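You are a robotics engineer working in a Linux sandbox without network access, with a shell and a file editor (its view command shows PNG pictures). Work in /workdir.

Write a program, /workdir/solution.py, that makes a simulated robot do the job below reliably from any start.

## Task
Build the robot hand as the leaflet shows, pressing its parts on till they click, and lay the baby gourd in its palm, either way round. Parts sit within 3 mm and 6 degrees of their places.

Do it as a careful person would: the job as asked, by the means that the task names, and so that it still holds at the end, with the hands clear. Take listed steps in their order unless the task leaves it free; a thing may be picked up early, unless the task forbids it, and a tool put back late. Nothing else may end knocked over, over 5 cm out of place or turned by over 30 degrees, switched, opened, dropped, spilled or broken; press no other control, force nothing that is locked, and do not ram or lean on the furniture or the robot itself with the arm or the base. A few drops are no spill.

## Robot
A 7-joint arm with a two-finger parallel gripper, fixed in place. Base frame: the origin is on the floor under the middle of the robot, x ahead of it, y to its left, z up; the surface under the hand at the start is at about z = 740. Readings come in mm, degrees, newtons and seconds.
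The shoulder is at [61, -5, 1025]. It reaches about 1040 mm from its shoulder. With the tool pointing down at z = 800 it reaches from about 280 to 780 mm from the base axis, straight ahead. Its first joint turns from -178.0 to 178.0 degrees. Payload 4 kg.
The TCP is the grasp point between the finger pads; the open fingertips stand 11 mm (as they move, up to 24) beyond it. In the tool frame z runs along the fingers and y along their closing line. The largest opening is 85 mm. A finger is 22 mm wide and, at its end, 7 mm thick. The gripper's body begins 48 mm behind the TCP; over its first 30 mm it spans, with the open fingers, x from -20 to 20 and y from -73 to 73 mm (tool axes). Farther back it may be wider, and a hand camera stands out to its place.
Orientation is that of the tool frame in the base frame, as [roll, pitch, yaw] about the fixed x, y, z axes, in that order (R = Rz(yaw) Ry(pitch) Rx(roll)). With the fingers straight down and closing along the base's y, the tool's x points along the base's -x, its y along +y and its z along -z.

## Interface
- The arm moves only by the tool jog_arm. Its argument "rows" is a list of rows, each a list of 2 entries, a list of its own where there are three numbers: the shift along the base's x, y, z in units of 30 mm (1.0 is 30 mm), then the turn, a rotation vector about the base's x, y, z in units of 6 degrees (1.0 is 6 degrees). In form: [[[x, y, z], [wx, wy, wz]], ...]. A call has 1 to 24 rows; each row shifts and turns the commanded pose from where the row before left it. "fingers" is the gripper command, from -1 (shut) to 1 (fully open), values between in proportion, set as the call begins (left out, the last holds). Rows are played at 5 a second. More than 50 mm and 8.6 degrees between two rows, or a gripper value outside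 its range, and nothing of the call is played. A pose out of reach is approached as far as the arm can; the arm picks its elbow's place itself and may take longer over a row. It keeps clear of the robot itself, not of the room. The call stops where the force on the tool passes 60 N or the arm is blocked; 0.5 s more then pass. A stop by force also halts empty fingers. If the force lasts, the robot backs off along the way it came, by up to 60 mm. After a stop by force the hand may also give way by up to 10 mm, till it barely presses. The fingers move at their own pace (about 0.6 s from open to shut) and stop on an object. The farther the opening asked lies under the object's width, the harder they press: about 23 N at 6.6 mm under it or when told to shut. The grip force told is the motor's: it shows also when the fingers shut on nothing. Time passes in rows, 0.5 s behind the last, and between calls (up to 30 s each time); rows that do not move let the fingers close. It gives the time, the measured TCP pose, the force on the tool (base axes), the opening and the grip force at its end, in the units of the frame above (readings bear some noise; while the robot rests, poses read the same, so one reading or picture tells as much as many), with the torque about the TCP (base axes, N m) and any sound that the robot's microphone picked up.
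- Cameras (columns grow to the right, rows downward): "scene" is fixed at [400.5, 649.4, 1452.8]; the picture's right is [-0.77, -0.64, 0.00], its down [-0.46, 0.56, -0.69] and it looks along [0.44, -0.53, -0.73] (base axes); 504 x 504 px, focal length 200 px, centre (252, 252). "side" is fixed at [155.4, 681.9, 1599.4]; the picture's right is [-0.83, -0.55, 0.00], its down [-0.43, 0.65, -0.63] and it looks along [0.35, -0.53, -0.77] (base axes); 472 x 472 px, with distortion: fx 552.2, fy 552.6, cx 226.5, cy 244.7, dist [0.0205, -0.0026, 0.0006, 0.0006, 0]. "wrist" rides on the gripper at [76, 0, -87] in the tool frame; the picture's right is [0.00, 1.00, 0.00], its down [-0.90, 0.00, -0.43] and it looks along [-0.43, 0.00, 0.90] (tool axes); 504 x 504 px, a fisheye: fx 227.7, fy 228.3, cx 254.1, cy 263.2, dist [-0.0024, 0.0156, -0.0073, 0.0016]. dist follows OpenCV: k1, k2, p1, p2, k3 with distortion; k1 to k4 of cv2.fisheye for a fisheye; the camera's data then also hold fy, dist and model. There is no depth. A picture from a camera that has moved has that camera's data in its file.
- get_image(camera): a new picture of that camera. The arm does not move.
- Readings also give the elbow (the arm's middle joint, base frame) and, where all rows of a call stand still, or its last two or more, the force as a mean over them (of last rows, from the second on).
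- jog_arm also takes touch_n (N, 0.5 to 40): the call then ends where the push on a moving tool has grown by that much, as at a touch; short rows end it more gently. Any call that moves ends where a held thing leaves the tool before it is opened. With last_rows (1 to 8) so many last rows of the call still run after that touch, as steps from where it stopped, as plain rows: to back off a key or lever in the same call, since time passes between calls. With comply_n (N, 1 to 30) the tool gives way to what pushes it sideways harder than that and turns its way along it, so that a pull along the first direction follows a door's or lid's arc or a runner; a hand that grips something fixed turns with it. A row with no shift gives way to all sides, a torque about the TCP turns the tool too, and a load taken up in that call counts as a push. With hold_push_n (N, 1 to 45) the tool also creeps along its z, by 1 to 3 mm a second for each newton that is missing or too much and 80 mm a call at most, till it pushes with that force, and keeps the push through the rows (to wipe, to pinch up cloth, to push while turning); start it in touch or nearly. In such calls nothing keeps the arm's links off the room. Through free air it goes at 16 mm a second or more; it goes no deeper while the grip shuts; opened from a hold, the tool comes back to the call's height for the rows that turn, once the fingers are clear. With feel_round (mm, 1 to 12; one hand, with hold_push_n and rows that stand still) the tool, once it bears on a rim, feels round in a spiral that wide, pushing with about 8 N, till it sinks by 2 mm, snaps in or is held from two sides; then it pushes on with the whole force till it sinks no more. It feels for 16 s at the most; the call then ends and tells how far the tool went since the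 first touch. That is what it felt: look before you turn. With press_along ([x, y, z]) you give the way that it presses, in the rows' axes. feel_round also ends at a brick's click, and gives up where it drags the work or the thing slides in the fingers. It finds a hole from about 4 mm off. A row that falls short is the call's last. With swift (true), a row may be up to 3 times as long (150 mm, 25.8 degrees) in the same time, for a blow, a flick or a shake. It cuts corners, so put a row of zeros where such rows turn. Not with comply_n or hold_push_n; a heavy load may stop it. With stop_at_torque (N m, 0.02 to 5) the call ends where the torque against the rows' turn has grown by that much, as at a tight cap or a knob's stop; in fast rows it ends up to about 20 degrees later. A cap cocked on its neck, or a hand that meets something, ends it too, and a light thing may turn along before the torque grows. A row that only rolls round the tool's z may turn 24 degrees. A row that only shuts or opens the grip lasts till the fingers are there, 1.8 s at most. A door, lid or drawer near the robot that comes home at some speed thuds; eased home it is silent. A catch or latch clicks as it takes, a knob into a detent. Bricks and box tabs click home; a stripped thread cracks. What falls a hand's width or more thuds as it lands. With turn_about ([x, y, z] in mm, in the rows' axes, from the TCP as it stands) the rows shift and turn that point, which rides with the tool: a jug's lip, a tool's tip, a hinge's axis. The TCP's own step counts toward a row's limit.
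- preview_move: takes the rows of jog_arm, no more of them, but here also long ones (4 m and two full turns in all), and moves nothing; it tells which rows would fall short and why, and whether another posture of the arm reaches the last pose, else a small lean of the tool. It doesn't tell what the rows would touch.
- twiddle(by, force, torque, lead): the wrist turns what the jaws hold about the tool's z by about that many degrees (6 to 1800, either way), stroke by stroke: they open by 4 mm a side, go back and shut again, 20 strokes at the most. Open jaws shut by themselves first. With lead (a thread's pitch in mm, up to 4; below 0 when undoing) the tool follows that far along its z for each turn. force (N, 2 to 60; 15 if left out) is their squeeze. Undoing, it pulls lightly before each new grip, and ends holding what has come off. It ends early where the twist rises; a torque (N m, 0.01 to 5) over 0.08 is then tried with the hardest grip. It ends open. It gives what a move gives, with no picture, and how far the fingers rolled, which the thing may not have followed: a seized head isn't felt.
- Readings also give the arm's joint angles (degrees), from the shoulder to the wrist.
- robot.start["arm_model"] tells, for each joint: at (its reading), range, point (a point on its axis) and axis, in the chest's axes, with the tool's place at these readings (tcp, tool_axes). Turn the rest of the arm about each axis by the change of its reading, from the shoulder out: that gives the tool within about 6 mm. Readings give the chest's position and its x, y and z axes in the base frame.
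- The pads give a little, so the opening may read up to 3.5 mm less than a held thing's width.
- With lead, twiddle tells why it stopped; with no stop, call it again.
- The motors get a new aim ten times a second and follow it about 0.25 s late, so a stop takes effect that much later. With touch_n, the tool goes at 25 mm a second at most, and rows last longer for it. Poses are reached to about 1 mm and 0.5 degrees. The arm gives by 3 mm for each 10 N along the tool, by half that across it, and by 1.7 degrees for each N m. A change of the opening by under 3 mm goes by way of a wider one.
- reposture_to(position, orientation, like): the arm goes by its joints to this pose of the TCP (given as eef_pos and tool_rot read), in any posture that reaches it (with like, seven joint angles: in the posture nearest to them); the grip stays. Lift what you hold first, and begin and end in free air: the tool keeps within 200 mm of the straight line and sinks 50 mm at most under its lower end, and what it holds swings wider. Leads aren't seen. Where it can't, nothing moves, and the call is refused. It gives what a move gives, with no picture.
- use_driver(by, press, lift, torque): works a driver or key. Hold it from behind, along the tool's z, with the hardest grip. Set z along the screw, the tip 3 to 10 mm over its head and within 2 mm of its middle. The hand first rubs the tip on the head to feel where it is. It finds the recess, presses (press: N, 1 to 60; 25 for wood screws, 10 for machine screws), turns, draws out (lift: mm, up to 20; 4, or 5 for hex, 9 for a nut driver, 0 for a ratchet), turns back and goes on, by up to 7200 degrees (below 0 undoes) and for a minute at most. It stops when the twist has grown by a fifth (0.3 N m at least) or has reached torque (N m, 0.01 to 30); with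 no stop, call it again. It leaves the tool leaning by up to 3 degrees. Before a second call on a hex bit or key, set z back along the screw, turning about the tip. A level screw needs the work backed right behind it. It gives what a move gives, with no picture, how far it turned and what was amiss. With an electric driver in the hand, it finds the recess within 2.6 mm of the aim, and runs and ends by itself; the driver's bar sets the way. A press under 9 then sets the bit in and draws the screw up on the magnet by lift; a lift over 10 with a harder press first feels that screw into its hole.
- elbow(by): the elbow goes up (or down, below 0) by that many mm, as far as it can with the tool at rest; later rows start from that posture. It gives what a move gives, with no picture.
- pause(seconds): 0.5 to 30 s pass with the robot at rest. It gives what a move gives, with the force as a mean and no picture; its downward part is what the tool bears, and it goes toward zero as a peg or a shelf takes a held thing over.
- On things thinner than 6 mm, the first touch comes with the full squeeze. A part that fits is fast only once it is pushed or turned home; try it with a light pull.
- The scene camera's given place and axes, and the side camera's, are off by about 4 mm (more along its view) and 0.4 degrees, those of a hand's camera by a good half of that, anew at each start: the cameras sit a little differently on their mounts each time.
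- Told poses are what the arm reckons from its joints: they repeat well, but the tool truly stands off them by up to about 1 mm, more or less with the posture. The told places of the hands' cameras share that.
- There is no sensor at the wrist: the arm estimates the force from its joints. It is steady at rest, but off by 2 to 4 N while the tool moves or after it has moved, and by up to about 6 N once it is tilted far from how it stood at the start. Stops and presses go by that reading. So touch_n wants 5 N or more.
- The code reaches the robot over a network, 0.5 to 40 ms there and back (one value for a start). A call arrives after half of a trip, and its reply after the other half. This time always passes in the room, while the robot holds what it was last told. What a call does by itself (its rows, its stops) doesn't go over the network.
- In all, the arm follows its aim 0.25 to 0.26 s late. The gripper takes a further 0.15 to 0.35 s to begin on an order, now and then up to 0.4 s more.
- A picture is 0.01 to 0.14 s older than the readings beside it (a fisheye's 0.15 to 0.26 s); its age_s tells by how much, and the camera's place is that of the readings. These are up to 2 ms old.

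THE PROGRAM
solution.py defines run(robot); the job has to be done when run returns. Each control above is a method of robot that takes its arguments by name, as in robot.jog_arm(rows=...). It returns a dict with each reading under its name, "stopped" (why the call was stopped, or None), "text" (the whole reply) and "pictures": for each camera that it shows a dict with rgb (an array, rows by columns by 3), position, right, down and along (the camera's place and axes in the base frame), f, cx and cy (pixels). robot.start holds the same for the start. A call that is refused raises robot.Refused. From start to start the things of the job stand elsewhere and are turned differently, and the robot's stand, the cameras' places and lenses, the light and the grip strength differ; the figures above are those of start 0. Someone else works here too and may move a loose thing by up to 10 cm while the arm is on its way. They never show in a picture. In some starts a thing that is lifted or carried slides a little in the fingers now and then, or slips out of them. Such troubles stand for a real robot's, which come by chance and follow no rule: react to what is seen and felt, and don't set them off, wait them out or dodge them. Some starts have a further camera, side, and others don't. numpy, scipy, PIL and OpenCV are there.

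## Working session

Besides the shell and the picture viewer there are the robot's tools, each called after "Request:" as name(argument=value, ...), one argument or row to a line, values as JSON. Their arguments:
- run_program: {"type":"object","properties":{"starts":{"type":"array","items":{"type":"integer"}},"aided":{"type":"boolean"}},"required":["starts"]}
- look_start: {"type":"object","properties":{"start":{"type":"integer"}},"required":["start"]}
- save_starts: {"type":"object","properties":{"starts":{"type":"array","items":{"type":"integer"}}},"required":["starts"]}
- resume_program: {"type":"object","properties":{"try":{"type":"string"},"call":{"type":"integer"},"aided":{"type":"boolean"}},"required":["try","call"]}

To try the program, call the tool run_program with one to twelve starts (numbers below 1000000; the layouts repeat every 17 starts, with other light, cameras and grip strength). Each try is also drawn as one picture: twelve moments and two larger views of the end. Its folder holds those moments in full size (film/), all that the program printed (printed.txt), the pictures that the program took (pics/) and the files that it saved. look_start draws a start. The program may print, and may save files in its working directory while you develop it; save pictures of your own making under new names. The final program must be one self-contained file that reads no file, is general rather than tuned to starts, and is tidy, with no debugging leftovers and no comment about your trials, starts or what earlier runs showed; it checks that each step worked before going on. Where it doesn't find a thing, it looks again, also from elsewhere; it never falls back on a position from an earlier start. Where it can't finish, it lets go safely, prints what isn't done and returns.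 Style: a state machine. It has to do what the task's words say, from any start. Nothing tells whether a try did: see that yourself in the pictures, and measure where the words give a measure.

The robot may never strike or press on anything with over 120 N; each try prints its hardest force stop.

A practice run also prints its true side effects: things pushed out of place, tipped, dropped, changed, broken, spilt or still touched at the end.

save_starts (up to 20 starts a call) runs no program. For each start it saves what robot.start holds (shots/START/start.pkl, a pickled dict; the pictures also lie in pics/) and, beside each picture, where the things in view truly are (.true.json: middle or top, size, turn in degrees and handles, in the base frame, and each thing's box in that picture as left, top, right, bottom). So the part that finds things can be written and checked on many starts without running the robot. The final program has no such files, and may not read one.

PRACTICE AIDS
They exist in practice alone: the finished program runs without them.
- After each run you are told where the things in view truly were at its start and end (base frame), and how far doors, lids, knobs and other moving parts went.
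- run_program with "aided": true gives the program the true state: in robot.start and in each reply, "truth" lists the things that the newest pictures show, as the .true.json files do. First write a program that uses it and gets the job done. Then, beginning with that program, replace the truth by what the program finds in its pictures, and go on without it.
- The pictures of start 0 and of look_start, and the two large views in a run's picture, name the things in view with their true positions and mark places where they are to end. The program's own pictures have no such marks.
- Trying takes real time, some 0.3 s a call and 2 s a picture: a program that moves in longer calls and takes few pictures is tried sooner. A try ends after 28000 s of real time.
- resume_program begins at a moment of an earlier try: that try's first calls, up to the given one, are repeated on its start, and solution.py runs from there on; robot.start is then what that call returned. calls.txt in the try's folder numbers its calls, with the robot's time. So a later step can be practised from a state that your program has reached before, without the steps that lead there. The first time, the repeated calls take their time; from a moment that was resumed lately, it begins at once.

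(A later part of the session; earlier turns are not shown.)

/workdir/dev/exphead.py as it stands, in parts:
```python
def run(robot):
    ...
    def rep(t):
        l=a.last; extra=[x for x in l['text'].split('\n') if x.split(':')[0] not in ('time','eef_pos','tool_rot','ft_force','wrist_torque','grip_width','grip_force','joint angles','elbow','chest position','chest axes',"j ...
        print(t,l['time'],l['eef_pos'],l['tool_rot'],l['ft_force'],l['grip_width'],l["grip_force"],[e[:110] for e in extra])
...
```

View /workdir/v/a.png

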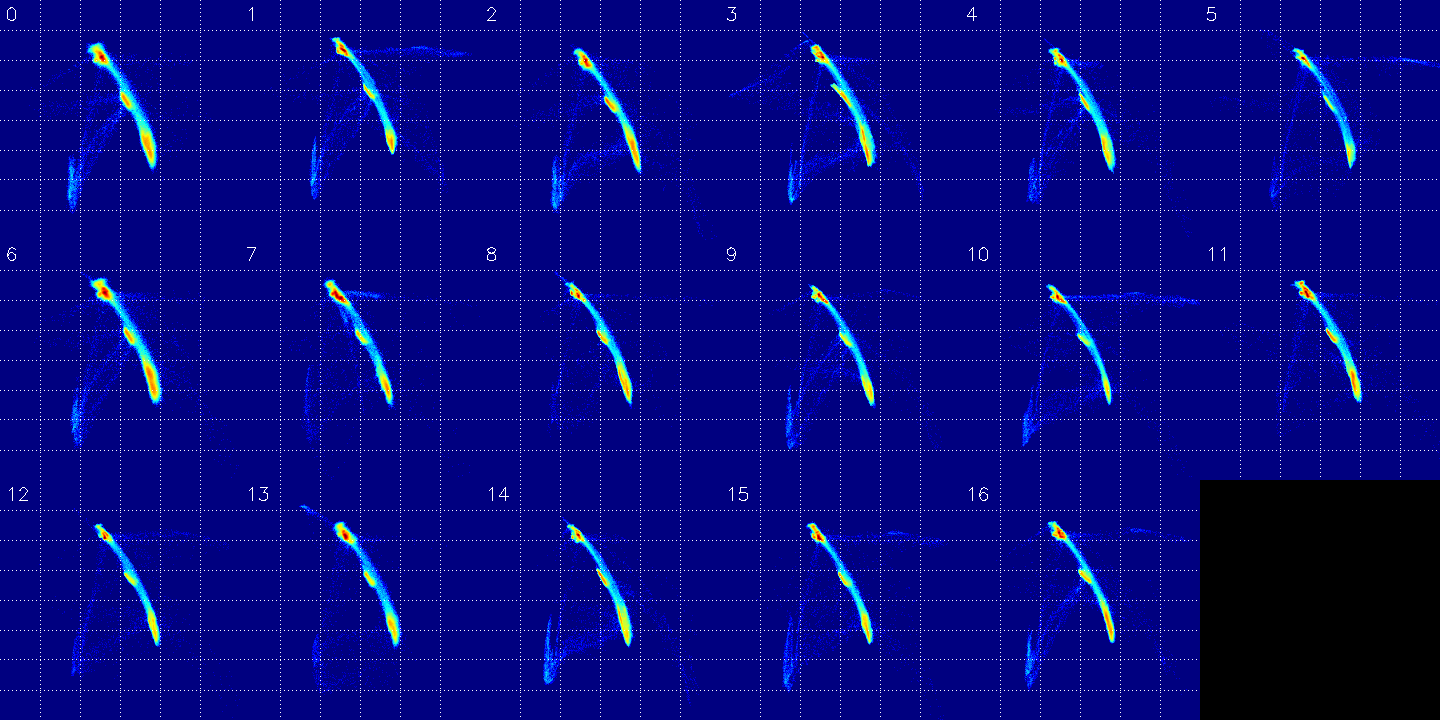

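```bash
mkdir -p /workdir/src; cd /workdir; cat > src/10_geometry.py <<'EOF'
import itertools
from functools import lru_cache

import cv2
import numpy as np
from scipy import ndimage
from scipy.optimize import least_squares, linear_sum_assignment
from scipy.spatial import ConvexHull
from scipy.spatial.transform import Rotation

TABLE_Z = 740.0
PLANK_Z = TABLE_Z + 9.0
UP = np.array([0.0, 0.0, 1.0])


# ---------------------------------------------------------------------------
# Poses (4 x 4 matrices; mm and degrees)
# ---------------------------------------------------------------------------

def unit(v):
    v = np.asarray(v, float)
    return v / (np.linalg.norm(v, axis=-1, keepdims=True) + 1e-12)


def wrap(angle):
    return (angle + 180.0) % 360.0 - 180.0


def shift(*xyz):
    pose = np.eye(4)
    pose[:3, 3] = np.hstack(xyz)
    return pose


def turn(*rotvec):
    pose = np.eye(4)
    pose[:3, :3] = cv2.Rodrigues(np.radians(np.hstack(rotvec).astype(float)))[0]
    return pose


def yawed(angle):
    return turn(0, 0, angle)


def frame(y_axis, z_axis, origin=(0, 0, 0)):
    """The pose with this y axis, and its z axis as near to the given one as can be."""
    y = unit(y_axis)
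    x = unit(np.cross(y, z_axis))
    pose = shift(origin)
    pose[:3, :3] = np.column_stack([x, y, np.cross(x, y)])
    return pose


def inverse(pose):
    result = np.eye(4)
    result[:3, :3] = pose[:3, :3].T
    result[:3, 3] = -pose[:3, 3] @ pose[:3, :3]
    return result


def apply(pose, points):
    return np.asarray(points, float) @ pose[:3, :3].T + pose[:3, 3]


def turn_between(a, b):
    """The rotation vector, in base axes, that takes pose a to pose b."""
    return Rotation.from_matrix(b[:3, :3] @ a[:3, :3].T).as_rotvec(degrees=True)


def nudged(pose, step, pivot):
    """The pose turned by step[3:] about a point, then shifted by step[:3]."""
    return shift(pivot + step[:3]) @ turn(step[3:]) @ shift(-pivot) @ pose


def gap(a, b):
    """Distance and angle between two poses."""
    return np.linalg.norm(a[:3, 3] - b[:3, 3]), np.linalg.norm(turn_between(a, b))


def angle_between(a, b):
    return np.degrees(np.arccos(np.clip(unit(a) @ unit(b), -1, 1)))


def bearing(v):
    return np.degrees(np.arctan2(v[1], v[0]))


def tilt_of(pose):
    return angle_between(pose[:3, 2], UP)


EOF
cat > src/20_shape.py <<'EOF'
# ---------------------------------------------------------------------------
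# Shapes: unions of convex solids, with flat marks on them
# ---------------------------------------------------------------------------

def rectangle(half_x, half_y, z, x=0.0, y=0.0):
    return [(x + i * half_x, y + j * half_y, z) for i, j in ((-1, -1), (1, -1), (1, 1), (-1, 1))]


def box(half_x, half_y, low, high, x=0.0, y=0.0):
    return rectangle(half_x, half_y, low, x, y) + rectangle(half_x, half_y, high, x, y)


def prism(half_x, profile):
    return [(x, y, z) for x in (-half_x, half_x) for y, z in profile]


def ring(count):
    angles = (np.arange(count) + 0.5) * 2 * np.pi / count
    return np.column_stack([np.cos(angles), np.sin(angles)])


def along_edge(a, b, spacing):
    count = max(1, round(np.linalg.norm(b - a) / spacing))
    return a + np.outer((np.arange(count) + 0.5) / count, b - a), np.linalg.norm(b - a) / count


def over_face(corners, normal, spacing):
    """Evenly spread points of a flat convex polygon, and the area that each stands for."""
    centre = corners.mean(0)
    u = unit(np.cross(normal, np.eye(3)[np.argmin(abs(normal))]))
    axes = np.array([u, np.cross(normal, u)])
    flat = (corners - centre) @ axes.T
    outline = ConvexHull(flat)
    ticks = [along_edge(np.array([low]), np.array([high]), spacing)[0][:, 0]
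             for low, high in zip(flat.min(0), flat.max(0))]
    cells = np.array(list(itertools.product(*ticks)))
    cells = cells[(cells @ outline.equations[:, :2].T + outline.equations[:, 2] < 0).all(1)]
    points = centre + cells @ axes if len(cells) else centre[None]
    return points, outline.volume / len(points)


class Solid:
    """A convex body. A round one shows only its outline, a sharp one all its edges."""

    def __init__(self, corners, colour=None, round_=False):
        self.corners = np.array(corners, float)
        self.colour, self.round = colour, round_
        planes = ConvexHull(self.corners).equations
        self.planes = planes[np.unique(planes.round(4) + 0.0, axis=0, return_index=True)[1]]
        self.on_plane = abs(self.heights(self.corners)) < 1e-5

    def heights(self, points):
        return points @ self.planes[:, :3].T + self.planes[:, 3]

    def outside(self, points):
        """About how far outside the points are; below 0 within."""
        return self.heights(points).max(-1)

    def faces(self):
        return [(self.corners[on], plane[:3]) for on, plane in zip(self.on_plane.T, self.planes)]

    def edges(self):
        shared = self.on_plane.T.astype(int) @ self.on_plane
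        for i, j in zip(*np.nonzero(np.triu(shared == 2, 1))):
            a, b = self.corners[self.on_plane[:, i] & self.on_plane[:, j]]
            yield a, b, self.planes[i, :3], self.planes[j, :3]

    def hides(self, points, eye):
        start = self.heights(points) + 0.05
        rate = self.heights(eye) - start + 1e-9
        crossing = -start / rate
        enter = np.where(rate < 0, crossing, 0).max(1)
        leave = np.where(rate > 0, crossing, 1).min(1)
        return enter < leave


class Shape:
    """What a thing looks like: points on its edges and on its faces, in its own frame.

    A mark is (corners in order, outward normal, colour).
    """

    def __init__(self, solids, marks=(), spacing=3.0):
        self.solids = solids
        self.corners = np.vstack([s.corners for s in solids])
        self.centre = (self.corners.min(0) + self.corners.max(0)) / 2
        self.radius = np.linalg.norm(self.corners - self.centre, axis=1).max()
        marks = [(np.array(c, float), unit(n), colour) for c, n, colour in marks]
        self._sample_edges(marks, spacing)
        self._sample_faces(marks, spacing)

    def _exposed(self, points, own, margin):
        keep = np.ones(len(points), bool)
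        for solid in self.solids:
            if solid is not own:
                keep &= solid.outside(points) > margin
        return points[keep]

    def _sample_edges(self, marks, spacing):
        edges = [(*edge, not s.round, s) for s in self.solids for edge in s.edges()]
        edges += [(a, b, normal, normal, True, None) for corners, normal, _ in marks
                  for a, b in zip(corners, np.roll(corners, 1, 0))]
        rows = []
        for a, b, left, right, sharp, solid in edges:
            points, length = along_edge(a, b, spacing)
            rows += [np.hstack([p, unit(b - a) * length, left, right, sharp])
                     for p in self._exposed(points, solid, -0.05)]
        rows = np.array(rows)
        self.edge_points, self.edge_spans = rows[:, 0:3], rows[:, 3:6]
        self.edge_left, self.edge_right = rows[:, 6:9], rows[:, 9:12]
        self.edge_sharp = rows[:, 12] > 0

    def _sample_faces(self, marks, spacing):
        rows, colours = [], []
        for solid in self.solids:
            for corners, normal in solid.faces():
                points, area = over_face(corners, normal, spacing)
                points = self._exposed(points, solid, 0.01)
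                rows += [np.hstack([p, normal * area]) for p in points]
                colours += [solid.colour] * len(points)
        rows = np.array(rows)
        self.skin, self.skin_areas = rows[:, :3], rows[:, 3:]
        self.skin_colours = np.array(colours, object)
        for corners, normal, colour in marks:
            patch = Solid(np.vstack([corners - normal, corners + normal]))
            self.skin_colours[patch.outside(self.skin) < 0] = colour

    def visible_edges(self, eye):
        sight = eye - self.edge_points
        left = (sight * self.edge_left).sum(1) > 0
        right = (sight * self.edge_right).sum(1) > 0
        seen = np.flatnonzero(np.where(self.edge_sharp, left | right, left ^ right))
        for solid in self.solids if len(self.solids) > 1 else ():
            seen = seen[~solid.hides(self.edge_points[seen], eye)]
        return seen


EOF
cat > src/40_view.py <<'EOF'
# ---------------------------------------------------------------------------
# Pictures
# ---------------------------------------------------------------------------

def lookup(image, pixels):
    """Bilinear samples of an image at an array of (column, row) places."""
    grid = np.ascontiguousarray(pixels, np.float32).reshape(len(pixels), -1, 2)
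    values = cv2.remap(image, grid, None, cv2.INTER_LINEAR)
    return values.reshape(pixels.shape[:-1] + image.shape[2:])


class View:
    """One picture with its camera. A wrist picture also knows the tool's pose and opening."""

    def __init__(self, picture, tool=None, opening=None):
        self.rgb = np.asarray(picture["rgb"])
        self.focal = np.array([picture["f"], picture.get("fy", picture["f"])])
        self.middle = np.array([picture["cx"], picture["cy"]]) - 0.5
        self.fisheye = picture.get("model") == "fisheye"
        self.dist = np.array(picture.get("dist", np.zeros(4)), float)
        self.told = frame(picture["down"], picture["along"], picture["position"])
        self.pose = self.told
        self.tool, self.opening = tool, opening
        self.tones = cv2.GaussianBlur(np.sqrt(self.rgb.astype(np.float32) + 16), None, 0.7)
        self.usable = self._usable_pixels()

    @property
    def eye(self):
        return self.pose[:3, 3]

    def remount(self, mount):
        """Corrects the told pose by how the camera truly sits on its mount."""
        self.pose = self.told @ mount

    def project(self, points):
        local = (points - self.eye) @ self.pose[:3, :3]
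        across = np.hypot(local[..., 0], local[..., 1]) + 1e-9
        k = self.dist
        if self.fisheye:
            r = np.arctan2(across, local[..., 2])
            s = np.minimum(r * r, 2.0)
            r = r * (1 + s * (k[0] + s * (k[1] + s * (k[2] + s * k[3]))))
        else:
            r = across / np.maximum(local[..., 2], 1.0)
            s = np.minimum(r * r, 2.0)
            r = r * (1 + s * (k[0] + s * k[1]))
        return local[..., :2] * (r / across)[..., None] * self.focal + self.middle

    def shows(self, points):
        return lookup(self.usable, self.project(points)) > 254

    def _usable_pixels(self):
        mask = np.full(self.rgb.shape[:2], 255, np.uint8)
        if self.fisheye:
            rows, columns = np.indices(mask.shape)
            mask[np.hypot(columns - self.middle[0], rows - self.middle[1]) > 1.09 * self.focal[0]] = 0
        if self.tool is not None:
            for solid in finger_solids(round(self.opening)) + [PALM_SOLID]:
                rim = np.vstack([np.linspace(a, b, 5) for a, b, _, _ in solid.edges()])
                pixels = self.project(apply(self.tool, rim)).round().astype(np.int32)
                cv2.fillConvexPoly(mask, cv2.convexHull(pixels), 0)
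        return cv2.erode(mask, np.ones((9, 9), np.uint8), borderValue=0)


EOF
cat > src/30_gripper.py <<'EOF'
# ---------------------------------------------------------------------------
# The gripper, in the tool frame
# ---------------------------------------------------------------------------

FULL_OPENING = 85.0
CAMERA_AT = np.array([76.0, 0.0, -87.0])
CAMERA_ALONG = unit([-0.43, 0.0, 0.90])


def barrel(radius, low, high):
    return [(*(radius * p), z) for p in ring(12) for z in (low, high)]


PALM_SOLID = Solid(rectangle(22, 30, -62) + barrel(40, -80, -145))
WRIST_SOLIDS = [
    Solid(barrel(49, -140, -360)),
    Solid(box(20, 17, -76, -130, x=82) + box(10, 17, -115, -145, x=40)),
    Solid(box(24, 50, -132, -205, x=58)),
    Solid(box(14, 20, -100, -150, x=-48)),
]


def tip_reach(opening):
    """How far beyond the TCP the fingertips stand; they swing on links."""
    return np.sqrt(57.15 ** 2 - (opening / 2 - 6.5) ** 2) - 33.4


@lru_cache(maxsize=None)
def finger_solids(opening):
    h, t = opening / 2, tip_reach(opening)
    profiles = [
        (11.0, [(h, t), (h + 7, t), (h + 8, t - 38), (h, t - 38)]),
        (14.0, [(h + 3, t - 34), (h + 14, t - 34), (h + 31, t - 47), (h + 31, t - 58), (h, t - 50)]),
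        (19.5, [(h + 1, t - 40), (h + 13, t - 44), (22, -80), (4, -70)]),
        (14.0, [(h + 19, t - 50), (h + 31, t - 52), (h + 26, t - 98), (h + 10, t - 98)]),
    ]
    return [Solid(prism(half_x, [(side * y, z) for y, z in profile]))
            for half_x, profile in profiles for side in (-1, 1)]


EOF
cat > dev/lib.py <<'EOF'
import glob,pickle,json,time,sys
for _f in sorted(glob.glob('/workdir/src/*.py')): exec(compile(open(_f).read(),_f,'exec'))
np.set_printoptions(precision=2,suppress=True,linewidth=170)
def posed(l):
    T=shift(l['eef_pos']); T[:3,:3]=Rotation.from_euler('xyz',l['tool_rot'],degrees=True).as_matrix(); return T
def grid(ims,w):
    ims=list(ims)
    while len(ims)%w: ims.append(np.zeros_like(ims[0]))
    return np.vstack([np.hstack(ims[i:i+w]) for i in range(0,len(ims),w)])
def overlay(view,centre,half,items=(),n=300,text=None,gamma=.6):
    c=view.project(np.array(centre,float)); r=half*view.focal[0]/np.linalg.norm(centre-view.eye); s=-n/2/r if view.fisheye else n/2/r
    M=np.array([[s,0,n/2-s*c[0]],[0,s,n/2-s*c[1]]])
    im=cv2.warpAffine(view.rgb[...,::-1],M,(n,n),flags=cv2.INTER_CUBIC); im=(255*(im/255.)**gamma).astype(np.uint8)
    for k,(shape,pose) in enumerate(items):
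        i=shape.visible_edges(apply(inverse(pose),view.eye))
        for sg in (-.25,.25):
          for p in view.project(apply(pose,shape.edge_points[i]+sg*shape.edge_spans[i])):
            x,y=np.round(M@[*p,1]).astype(int)
            if 0<=x<n and 0<=y<n: im[y,x]=[(0,255,0),(0,0,255),(255,0,0)][k%3]
    if text: cv2.putText(im,text,(3,13),0,.42,(255,0,0),1,cv2.LINE_AA)
    return im
EOF
python3 - <<'EOF'
exec(open('dev/lib.py').read())
o=pickle.load(open('runs/005_start0/out.pkl','rb'))
ims=[]
for i in [2,3,6,10]:
    r=o[i]; v=View(r['pictures']['wrist'],posed(r['last']),r['last']['grip_width'])
    print((inverse(v.tool)@v.told)[:3].ravel().round(4).tolist())
    v.remount(shift(-.36,-0.1,-1.9)@turn(-.15,.25,-.13)); v.middle+=.5
    im=overlay(v,apply(v.told,[0,0,100]),112,[(Shape(finger_solids(round(v.opening))+[PALM_SOLID],spacing=1),v.tool)],n=600)
    ims.append(im)
for s in [4,12]:
    d=pickle.load(open(f'shots/{s}/start.pkl','rb')); v=View(d['pictures']['side']); T=posed(d)
    ims.append(overlay(v,apply(T,[0,0,-110]),150,[(Shape(finger_solids(85)+[PALM_SOLID]+WRIST_SOLIDS,spacing=2),T)],n=600))
cv2.imwrite('v/a.png',grid(ims,3))
EOF
```

```text
[-0.0003, -0.9037, -0.4282, 74.9968, 1.0, 0.0003, -0.0014, -0.8829, 0.0014, -0.4282, 0.9037, -86.6404]
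[-0.0, -0.9033, -0.4291, 75.098, 1.0, 0.0006, -0.0014, -0.7852, 0.0015, -0.4291, 0.9033, -86.4399]
[-0.0008, -0.9037, -0.4282, 76.4016, 1.0, -0.0015, 0.0013, -0.4714, -0.0018, -0.4282, 0.9037, -86.7694]
[-0.0007, -0.9023, -0.4312, 74.8388, 1.0, -0.0001, -0.0014, 0.606, 0.0013, -0.4312, 0.9023, -86.5258]
```

View /workdir/v/a.png

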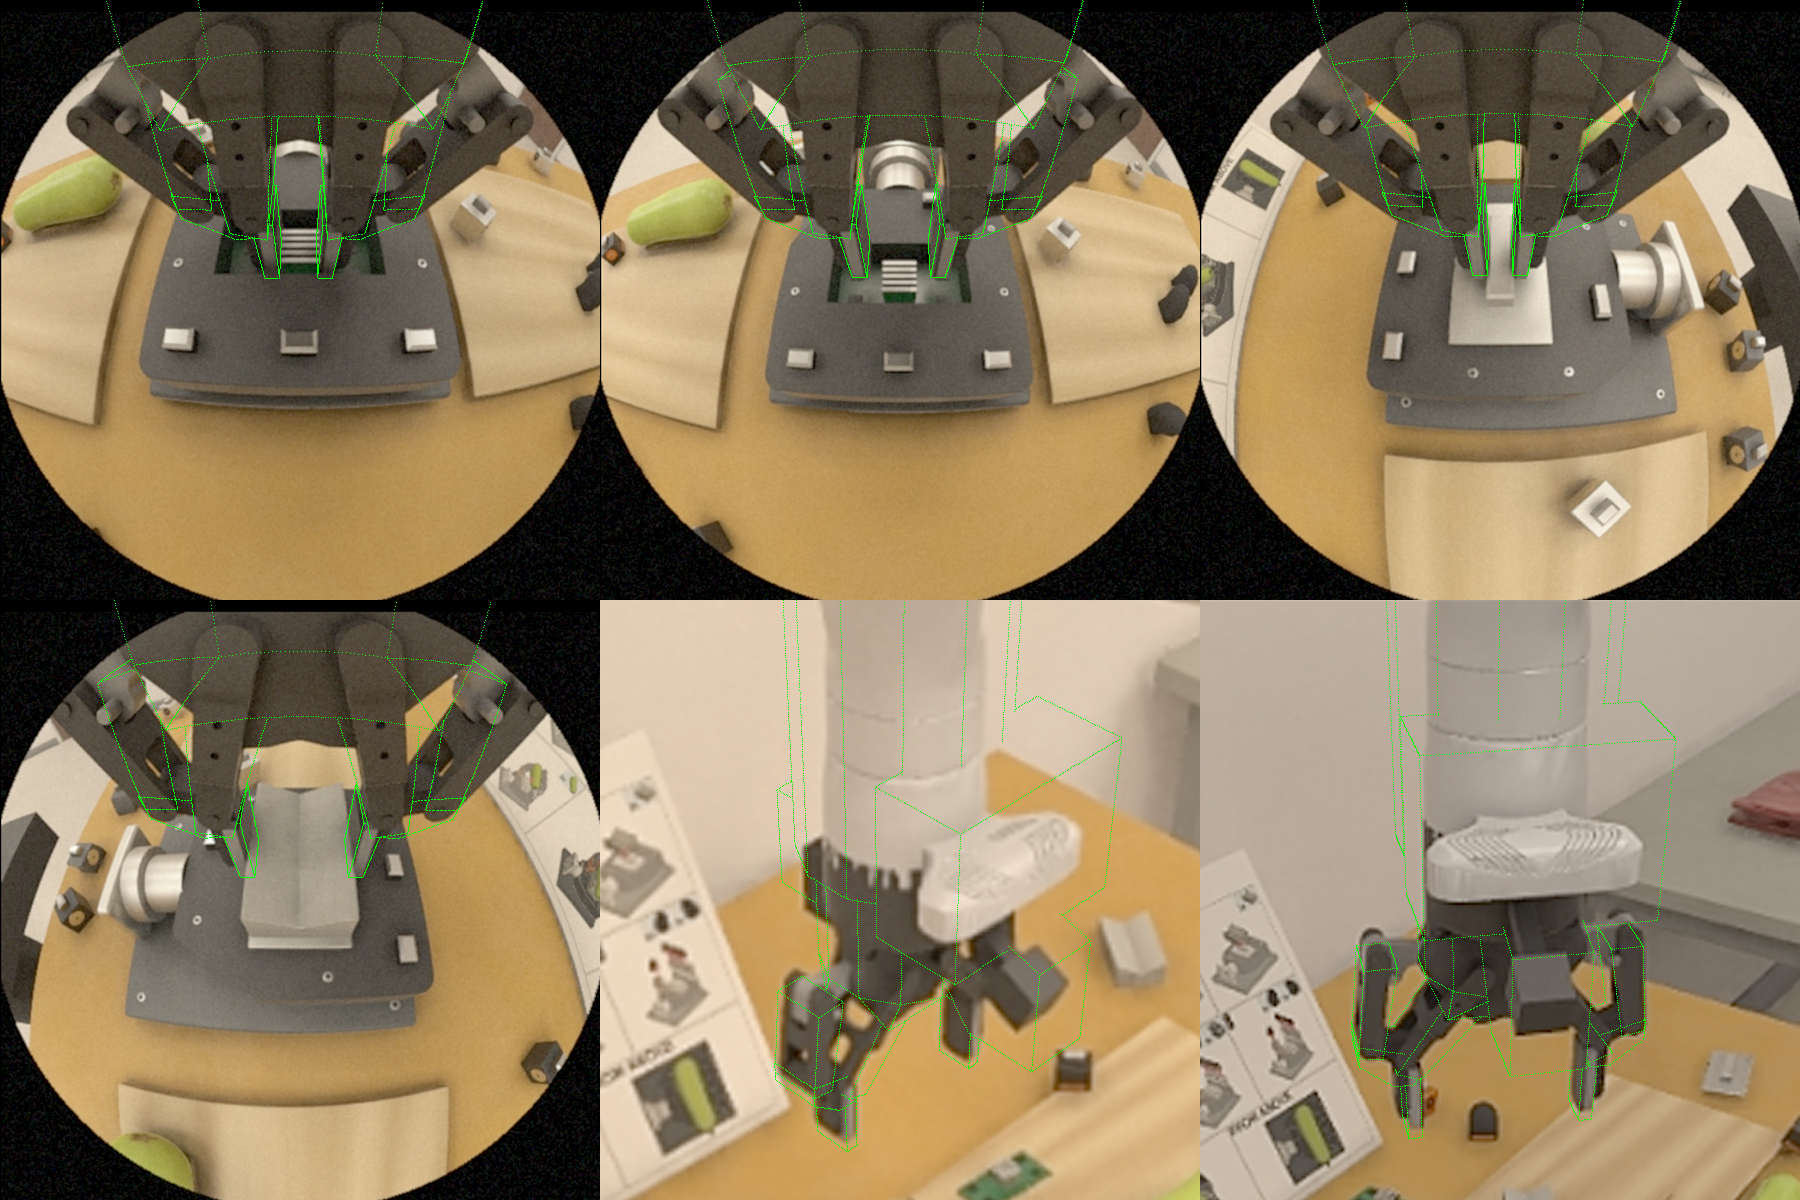

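```bash
cd /workdir; sed -i 's/(h + 26, t - 98), (h + 10, t - 98)\]/(72, -84), (66, -95), (46, -90)]/' src/30_gripper.py; python3 - <<'EOF'
exec(open('dev/lib.py').read())
for run in ['004','005']:
    o=pickle.load(open(f'runs/{run}_start0/out.pkl','rb'))
    A=[];b=[];c=[]
    N=frame([-.9027,0,-.4302],[-.4302,0,.9027])
    for r in o:
        T=posed(r['last']); p=r['pictures']['wrist']; C=frame(p['down'],p['along'],p['position'])
        A.append(np.c_[T[:3,:3],np.eye(3)[:,:2]]); b.append(C[:3,3]-T[:3,3]); c.append(turn_between(T@N,C))
    A=np.vstack(A)
    for y in (b,c):
        y=np.hstack(y); x=np.linalg.lstsq(A,y)[0]; print(x.round(3).tolist(),np.median(abs(A@x-y).reshape(-1,3),0))
for s in range(17):
    d=pickle.load(open(f'shots/{s}/start.pkl','rb')); T=posed(d);p=d['pictures']['wrist']; C=frame(p['down'],p['along'],p['position'])
    print(s,(inverse(T)@C)[:3,3],turn_between(T@N,C))
EOF
```

```text
[75.704, -0.03, -86.541, -0.679, 0.808] [0.15 0.14 0.14]
[-0.005, -0.007, 0.049, 0.07, -0.09] [0.03 0.03 0.03]
[75.718, -0.017, -86.538, -0.619, 0.799] [0.08 0.07 0.07]
[0.005, 0.002, 0.033, 0.061, -0.088] [0.02 0.03 0.02]
0 [ 76.2    0.97 -86.9 ] [ 0.07 -0.12 -0.07]
1 [ 75.3   1.1 -86.4] [-0.02 -0.06 -0.02]
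2 [ 74.95   0.37 -86.77] [ 0.02 -0.06 -0.04]
3 [ 76.15  -0.88 -86.53] [0.01 0.06 0.07]
4 [ 76.4    1.02 -86.6 ] [ 0.02 -0.08  0.02]
5 [ 75.75   0.9  -86.53] [ 0.13 -0.07  0.11]
6 [ 74.6   -0.13 -86.4 ] [0.02 0.   0.04]
7 [ 74.65   0.73 -86.57] [-0.01 -0.11 -0.04]
8 [ 75.35  -1.48 -86.57] [-0.02 -0.11 -0.  ]
9 [ 76.2   -1.22 -86.5 ] [-0.05 -0.09 -0.08]
10 [ 74.5   -0.25 -86.7 ] [-0.03  0.05 -0.09]
11 [ 74.55   1.08 -86.43] [-0.09  0.17 -0.01]
12 [ 74.65   1.03 -86.47] [ 0.06 -0.02  0.01]
13 [ 74.6   -0.13 -86.3 ] [0.01 0.01 0.06]
14 [ 75.15   0.85 -86.53] [ 0.06  0.02 -0.  ]
15 [ 75.05  -1.08 -86.63] [-0.01  0.07  0.12]
16 [ 76.45   0.9  -86.77] [-0.03  0.05  0.06]
```

```bash
cd /workdir; python3 - <<'EOF'
import re
p='src/40_view.py'; s=open(p).read()
s=s.replace('''        self.told = frame(picture["down"], picture["along"], picture["position"])
        self.pose = self.told
        self.tool, self.opening = tool, opening
        self.tones = cv2.GaussianBlur(np.sqrt(self.rgb.astype(np.float32) + 16), None, 0.7)
''','''        self.tool, self.opening = tool, opening
        if tool is None:
            self.pose = frame(picture["down"], picture["along"], picture["position"])
        else:
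            self.pose = tool @ mount
        self.tones = cv2.GaussianBlur(self.rgb.astype(np.float32), None, 0.7)
''').replace('tool=None, opening=None)','tool=None, opening=None, mount=CAMERA_MOUNT)').replace('''        """Corrects the told pose by how the camera truly sits on its mount."""
        self.pose = self.told @ mount''','''        self.pose = self.tool @ mount''')
open(p,'w').write(s)
p='src/30_gripper.py'; s=open(p).read()
s=s.replace('''CAMERA_AT = np.array([76.0, 0.0, -87.0])
CAMERA_ALONG = unit([-0.43, 0.0, 0.90])
''','''CAMERA_MOUNT = frame([-0.9027, 0, -0.4302], [-0.4302, 0, 0.9027], [75.7, 0, -86.5])
''')
open(p,'w').write(s)
EOF
cat > src/50_edges.py <<'EOF'
# ---------------------------------------------------------------------------
# Fitting a shape to the edges in pictures
# ---------------------------------------------------------------------------

class EdgeMatch:
    """For each visible edge point of a shape, the nearest clear edge in one view."""

    def __init__(self, view, shape, pose, reach, blockers=()):
        seen = shape.visible_edges(apply(inverse(pose), view.eye))
        points = apply(pose, shape.edge_points[seen])
        spans = shape.edge_spans[seen] @ pose[:3, :3].T
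        pixels = view.project(points[:, None] + np.vstack([np.zeros(3), np.eye(3)]))
        rates, pixels = pixels[:, 1:] - pixels[:, :1], pixels[:, 0]
        along = np.einsum("ni,nij->nj", spans, rates)
        across = unit(along[:, ::-1] * (1, -1))
        shown = lookup(view.usable, pixels) > 254
        for solid, solid_pose in blockers:
            back = inverse(solid_pose)
            shown &= ~solid.hides(apply(back, points), apply(back, view.eye))

        self.points = points
        self.lengths = np.linalg.norm(along, axis=1) * shown
        self.pulls = np.einsum("nij,nj->ni", rates, across)
        self.reach = max(1.0, reach * view.focal[0] / np.linalg.norm(points.mean(0) - view.eye))
        self.offsets, self.clarity = self._search(view, pixels, along, across)
        self.found = pixels + across * self.offsets[:, None]

    def _search(self, view, pixels, along, across):
        half = int(1.5 * self.reach) + 3
        line = pixels[:, None] + np.arange(-half, half + 1)[:, None] * across[:, None]
        tones = sum(lookup(view.tones, line + along[:, None] * s) for s in (-0.33, 0, 0.33)) / 3
        slope = np.linalg.norm(tones[:, 2:] - tones[:, :-2], axis=2)
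        before, here, after = slope[:, :-2], slope[:, 1:-1], slope[:, 2:]
        bend = np.maximum(2 * here - before - after, 1e-3)
        offsets = np.arange(2 - half, half - 1) + np.clip((after - before) / (2 * bend), -0.5, 0.5)
        contrast = here / (5.0 + 0.09 * tones[:, 2:-2].mean(2))
        clarity = np.where((here >= before) & (here >= after), contrast ** 2 / (1 + contrast ** 2), 0)
        merit = clarity * contrast ** 0.3 * np.exp(-0.5 * (offsets / self.reach) ** 2)
        best = np.arange(len(pixels)), merit.argmax(1)
        return offsets[best], clarity[best]

    def weights(self):
        return self.lengths * self.clarity ** 2 / (1 + (self.offsets / (0.5 * self.reach)) ** 2)

    def jacobian(self, pivot):
        """Change of the offsets for a shift and a turn of the shape about the pivot."""
        return np.hstack([self.pulls, np.radians(np.cross(self.points - pivot, self.pulls))])

    def support(self):
        """The length of edge, in pixels, that the picture bears out."""
        return (self.lengths * self.clarity * np.exp(-0.5 * (self.offsets / 0.8) ** 2)).sum()


def fit_edges(views, shape, pose, reaches=(3, 2, 1.2, 0.8, 0.6), freedom=np.eye(6), blockers=()):
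    """Moves a shape onto the pictures' edges. The columns of freedom are the steps allowed."""
    for reach in reaches:
        pivot = apply(pose, shape.centre)
        matches = [EdgeMatch(view, shape, pose, reach, blockers) for view in views]
        rows = np.vstack([m.jacobian(pivot) for m in matches]) @ freedom
        weighted = rows.T * np.hstack([m.weights() for m in matches])
        damping = freedom.T @ np.diag([1, 1, 1, 0.1, 0.1, 0.1]) @ freedom
        step = np.linalg.solve(weighted @ rows + damping, weighted @ np.hstack([m.offsets for m in matches]))
        pose = nudged(pose, freedom @ step, pivot)
    return pose


EOF
cat > dev/dims.py <<'EOF'
exec(open('/workdir/dev/lib.py').read())
from scipy.spatial import cKDTree
o=pickle.load(open('/workdir/runs/004_start0/out.pkl','rb'))
def views0(n,mount=CAMERA_MOUNT):
    vs=[]
    for r in o:
        if r['name'] in n.split():
            p=r['pictures']['wrist']; C=frame(p['down'],p['along'],p['position']); C=nudged(C,np.array([.62,-.8,0,-.065,.089,.04]),C[:3,3])
            vs.append(View(p,C@inverse(CAMERA_MOUNT),85,mount))
    return vs
def fitdims(vs,make,th,pose,free=(0,1,5),iters=(2,1.2,.8,.6),perview=.3):
    th=np.array(th,float); vs=[__import__('copy').copy(v) for v in vs]; base=[v.pose for v in vs]; d=np.zeros((len(vs),2))
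    for reach in iters:
        sh=make(th); rows=[];res=[];W=[]
        shs=[make(th+np.eye(len(th))[k]*.05) for k in range(len(th))]
        for j,v in enumerate(vs):
            m=EdgeMatch(v,sh,pose,reach); J=m.jacobian(pose[:3,3])[:,free]
            eye=apply(inverse(pose),v.eye); i0=sh.visible_edges(eye); P=sh.edge_points[i0]; D=[]
            f=lambda s,i: np.c_[s.edge_points[i],5*abs(unit(s.edge_spans[i])),8*(s.edge_left[i]+s.edge_right[i])]
            for s2 in shs:
                k=cKDTree(f(s2,slice(None))).query(f(sh,i0))[1]; e=s2.edge_points[k]-P; t=unit(s2.edge_spans[k]); e-=t*(e*t).sum(1,keepdims=True)
                e[np.linalg.norm(e,axis=1)>.3]=0
                D.append(((e@pose[:3,:3].T)*m.pulls).sum(1)/.05)
            V=np.zeros((len(P),2*len(vs))); V[:,2*j:2*j+2]=-m.pulls[:,:2]
            rows.append(np.c_[J,np.array(D).T,V]); res.append(m.offsets); W.append(m.weights())
        J=np.vstack(rows); r=np.hstack(res); w=np.hstack(W); n=len(free)
        reg=np.r_[np.ones(n)*.1,np.ones(len(th))*3,np.ones(d.size)*10/perview**2]
        x=np.linalg.solve(J.T*w@J+np.diag(reg),J.T*w@r-reg*np.r_[np.zeros(n+len(th)),d.ravel()])
        st=np.zeros(6); st[list(free)]=x[:n]; pose=nudged(pose,st,pose[:3,3]); th+=x[n:n+len(th)]; d+=x[n+len(th):].reshape(-1,2)
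        for v,b,e in zip(vs,base,d): v.pose=shift(e,0)@b
    sh=make(th); ms=[EdgeMatch(v,sh,pose,.6) for v in vs]
    print('  th',th,'pose',pose[:3,3],round(bearing(pose[:3,0]),1),'tilt',round(tilt_of(pose),1),'supp',round(sum(m.support() for m in ms)/sum(m.lengths.sum() for m in ms),2),'d',abs(d).max().round(2))
    return th,pose,[overlay(v,apply(pose,sh.centre),sh.radius*1.1,[(sh,pose)],n=240 if sh.radius<100 else 720) for v in vs]
def peg(hx,hy,z,y,c=1.2,h=6,x=0): return Solid(box(hx,hy,z,z+h-c,x,y)+rectangle(hx-c,hy-c,z+h,x,y),'steel')
def hubs(hx,y,z,r,col='x'): return [([(s*hx,y+r*a,z+r*b) for a,b in ring(12)],(s,0,0),col) for s in (-1,1)]
EOF
cat > dev/t2.py <<'EOF'
exec(open('/workdir/dev/dims.py').read())
vs=views0('stand standfar standnear')
P=np.array([[548.43,113.8,789.89],[506.53,114.87,789.32],[546.12,6.17,789.98],[484.8,33.17,788.92],[439.06,127.23,753.67],[436.86,-2.81,754.52]])+[.6,-.8,0]
x=np.zeros(6); mk=lambda x: nudged(CAMERA_MOUNT,x,CAMERA_MOUNT[:3,3])
for it in range(3):
    obs=[]
    for i,c in enumerate(vs):
        g=c.rgb.mean(2).astype(np.float32); c.remount(mk(x))
        for k,p in enumerate(P):
            uv=c.project(p); s=228/np.linalg.norm(p-c.eye)
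            if not c.shows(p[None])[0]: continue
            dog=cv2.GaussianBlur(g,None,max(1.5*s,.9))-cv2.GaussianBlur(g,None,max(2.6*s,1.8))
            r=int(s*(4 if it==0 else 1.5))+2; u,v=np.round(uv).astype(int); w=dog[v-r:v+r+1,u-r:u+r+1]
            b,a=np.unravel_index(w.argmax(),w.shape)
            if min(a,b)==0 or max(a,b)==2*r or w.max()<4: continue
            da=(w[b,a+1]-w[b,a-1])/2/(2*w[b,a]-w[b,a+1]-w[b,a-1]); db=(w[b+1,a]-w[b-1,a])/2/(2*w[b,a]-w[b+1,a]-w[b-1,a])
            obs.append((i,k,u-r+a+da,v-r+b+db))
    def res(z):
        for c in vs: c.remount(mk(z[:6]))
        Q=z[6:].reshape(-1,3)
        return np.concatenate([vs[i].project(Q[k])-(u,v) for i,k,u,v in obs]+[[z[2]]])
    s=least_squares(res,np.r_[x,P.ravel()],loss='cauchy',f_scale=0.5)
    x=s.x[:6]; P=s.x[6:].reshape(-1,3); print(len(obs),np.median(abs(s.fun)),x)
print(P); M=mk(x); np.save('dev/mount0.npy',M)
def link(t):
    hx,y0,ya,yb,h,px,py,pc,hy,hz,hr,c,ph=t
    return Shape([Solid(prism(hx,[(-y0,0),(y0,0),(yb,h),(ya,h)])),peg(px,py,h,pc,c,ph)],hubs(hx+.3,hy,hz,hr))
ims=[]
for n,xyz,yaw,th in [('fm',(491,505,740),-151,[12,12,-12,12,26,6,4,0,0,13,7,1.2,6]),('fl',(350,388,740),68,[12,12,-8,16,27,6,4,4,2,15,6,1.2,6]),('fu',(364,276,740),-76,[12,12,-17,4,25,6,4,-6,-3,13,7,1.2,6]),
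   ('tm',(464,-285,749),None,[15,12,-12,12,26,9,4,0,0,13,7,1.2,6]),('tl',(762,-336,740),None,[15,12,-16,8,27,9,4,-4,-2,15,6,1.2,6]),('tu',(670,-412,740),None,[15,12,-4,17,25,9,4,6,3,13,7,1.2,6])]:
    vs=views0(n,M); sh=link(th); best=[]
    for a in ([yaw,yaw+180] if yaw else range(0,360,20)):
        T=fit_edges(vs,sh,shift(xyz)@yawed(a),(4,4,3,3,2,2,1),np.eye(6)[:,[0,1,2,5]]); best.append((sum(EdgeMatch(v,sh,T,.6).support() for v in vs),a,T))
    best.sort(key=lambda b:-b[0]); print(n,[(int(b[0]),b[1]) for b in best[:5]])
    ims+=fitdims(vs,link,th,best[0][2],(0,1,2,5),(2,1.5,1,.8,.6,.6))[2][1:7]
cv2.imwrite('v/a.png',grid(ims,6))
EOF
time python3 dev/t2.py
```

```text
145 0.254488537253053 [-1.18 -0.42 -0.01 -0.06 -0.03 -0.15]
143 0.2536847205235233 [-1.18 -0.42 -0.01 -0.06 -0.02 -0.15]
143 0.25365891571843235 [-1.18 -0.42 -0.01 -0.06 -0.02 -0.15]
[[548.79 112.82 789.9 ]
 [506.93 113.9  789.33]
 [546.49   5.2  790.03]
 [485.16  32.2  789.05]
 [439.46 126.25 753.88]
 [436.88  -3.97 754.26]]
fm [(1910, -151), (1910, 29)]
  th [ 11.63  11.34 -11.74  11.81  23.4    6.02   4.03   0.02  -0.01  14.     7.25  -0.05   6.56] pose [491.23 504.6  737.64] -151.3 tilt 0.0 supp 0.78 d 0.17
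fl [(1670, 68), (1036, 248)]
  th [11.56 11.75 -7.42 15.7  23.48  6.02  4.    3.97  2.12 14.1   7.    0.94  8.16] pose [349.96 387.81 738.4 ] 68.1 tilt 0.0 supp 0.57 d 0.21
fu [(1699, -76), (1086, 104)]
  th [ 11.78  12.03 -16.81   6.45  21.55   5.75   3.78  -5.15  -2.74  12.99   7.13  -0.18   6.63] pose [365.36 276.87 738.33] -75.8 tilt 0.0 supp 0.7 d 0.25
tm [(2078, 200), (2078, 20), (2076, 240), (2076, 60), (2075, 40)]
  th [ 14.67  11.11 -11.68  12.    23.6    8.48   3.82   0.37   0.25  14.15   7.1   -0.06   6.5 ] pose [ 463.78 -284.29  746.21] -137.9 tilt 0.0 supp 0.76 d 0.22
tl [(1814, 340), (1808, 320), (1198, 300), (979, 140), (941, 160)]
  th [ 14.76  11.8  -15.76   7.53  23.14   8.49   4.01  -4.    -1.62  15.2    7.64  -0.05   7.05] pose [ 761.01 -332.    738.34] -27.4 tilt 0.0 supp 0.71 d 0.14
tu [(1416, 140), (1379, 120), (1246, 320), (1184, 300), (1087, 40)]
  th [14.72 10.85 -3.61 16.54 22.89  8.23  3.48  5.73  2.54 13.68  7.04 -0.29  6.79] pose [ 671.78 -408.88  737.46] 132.4 tilt 0.0 supp 0.54 d 0.26
real	0m12.055s
user	0m15.346s
sys	0m0.399s
```

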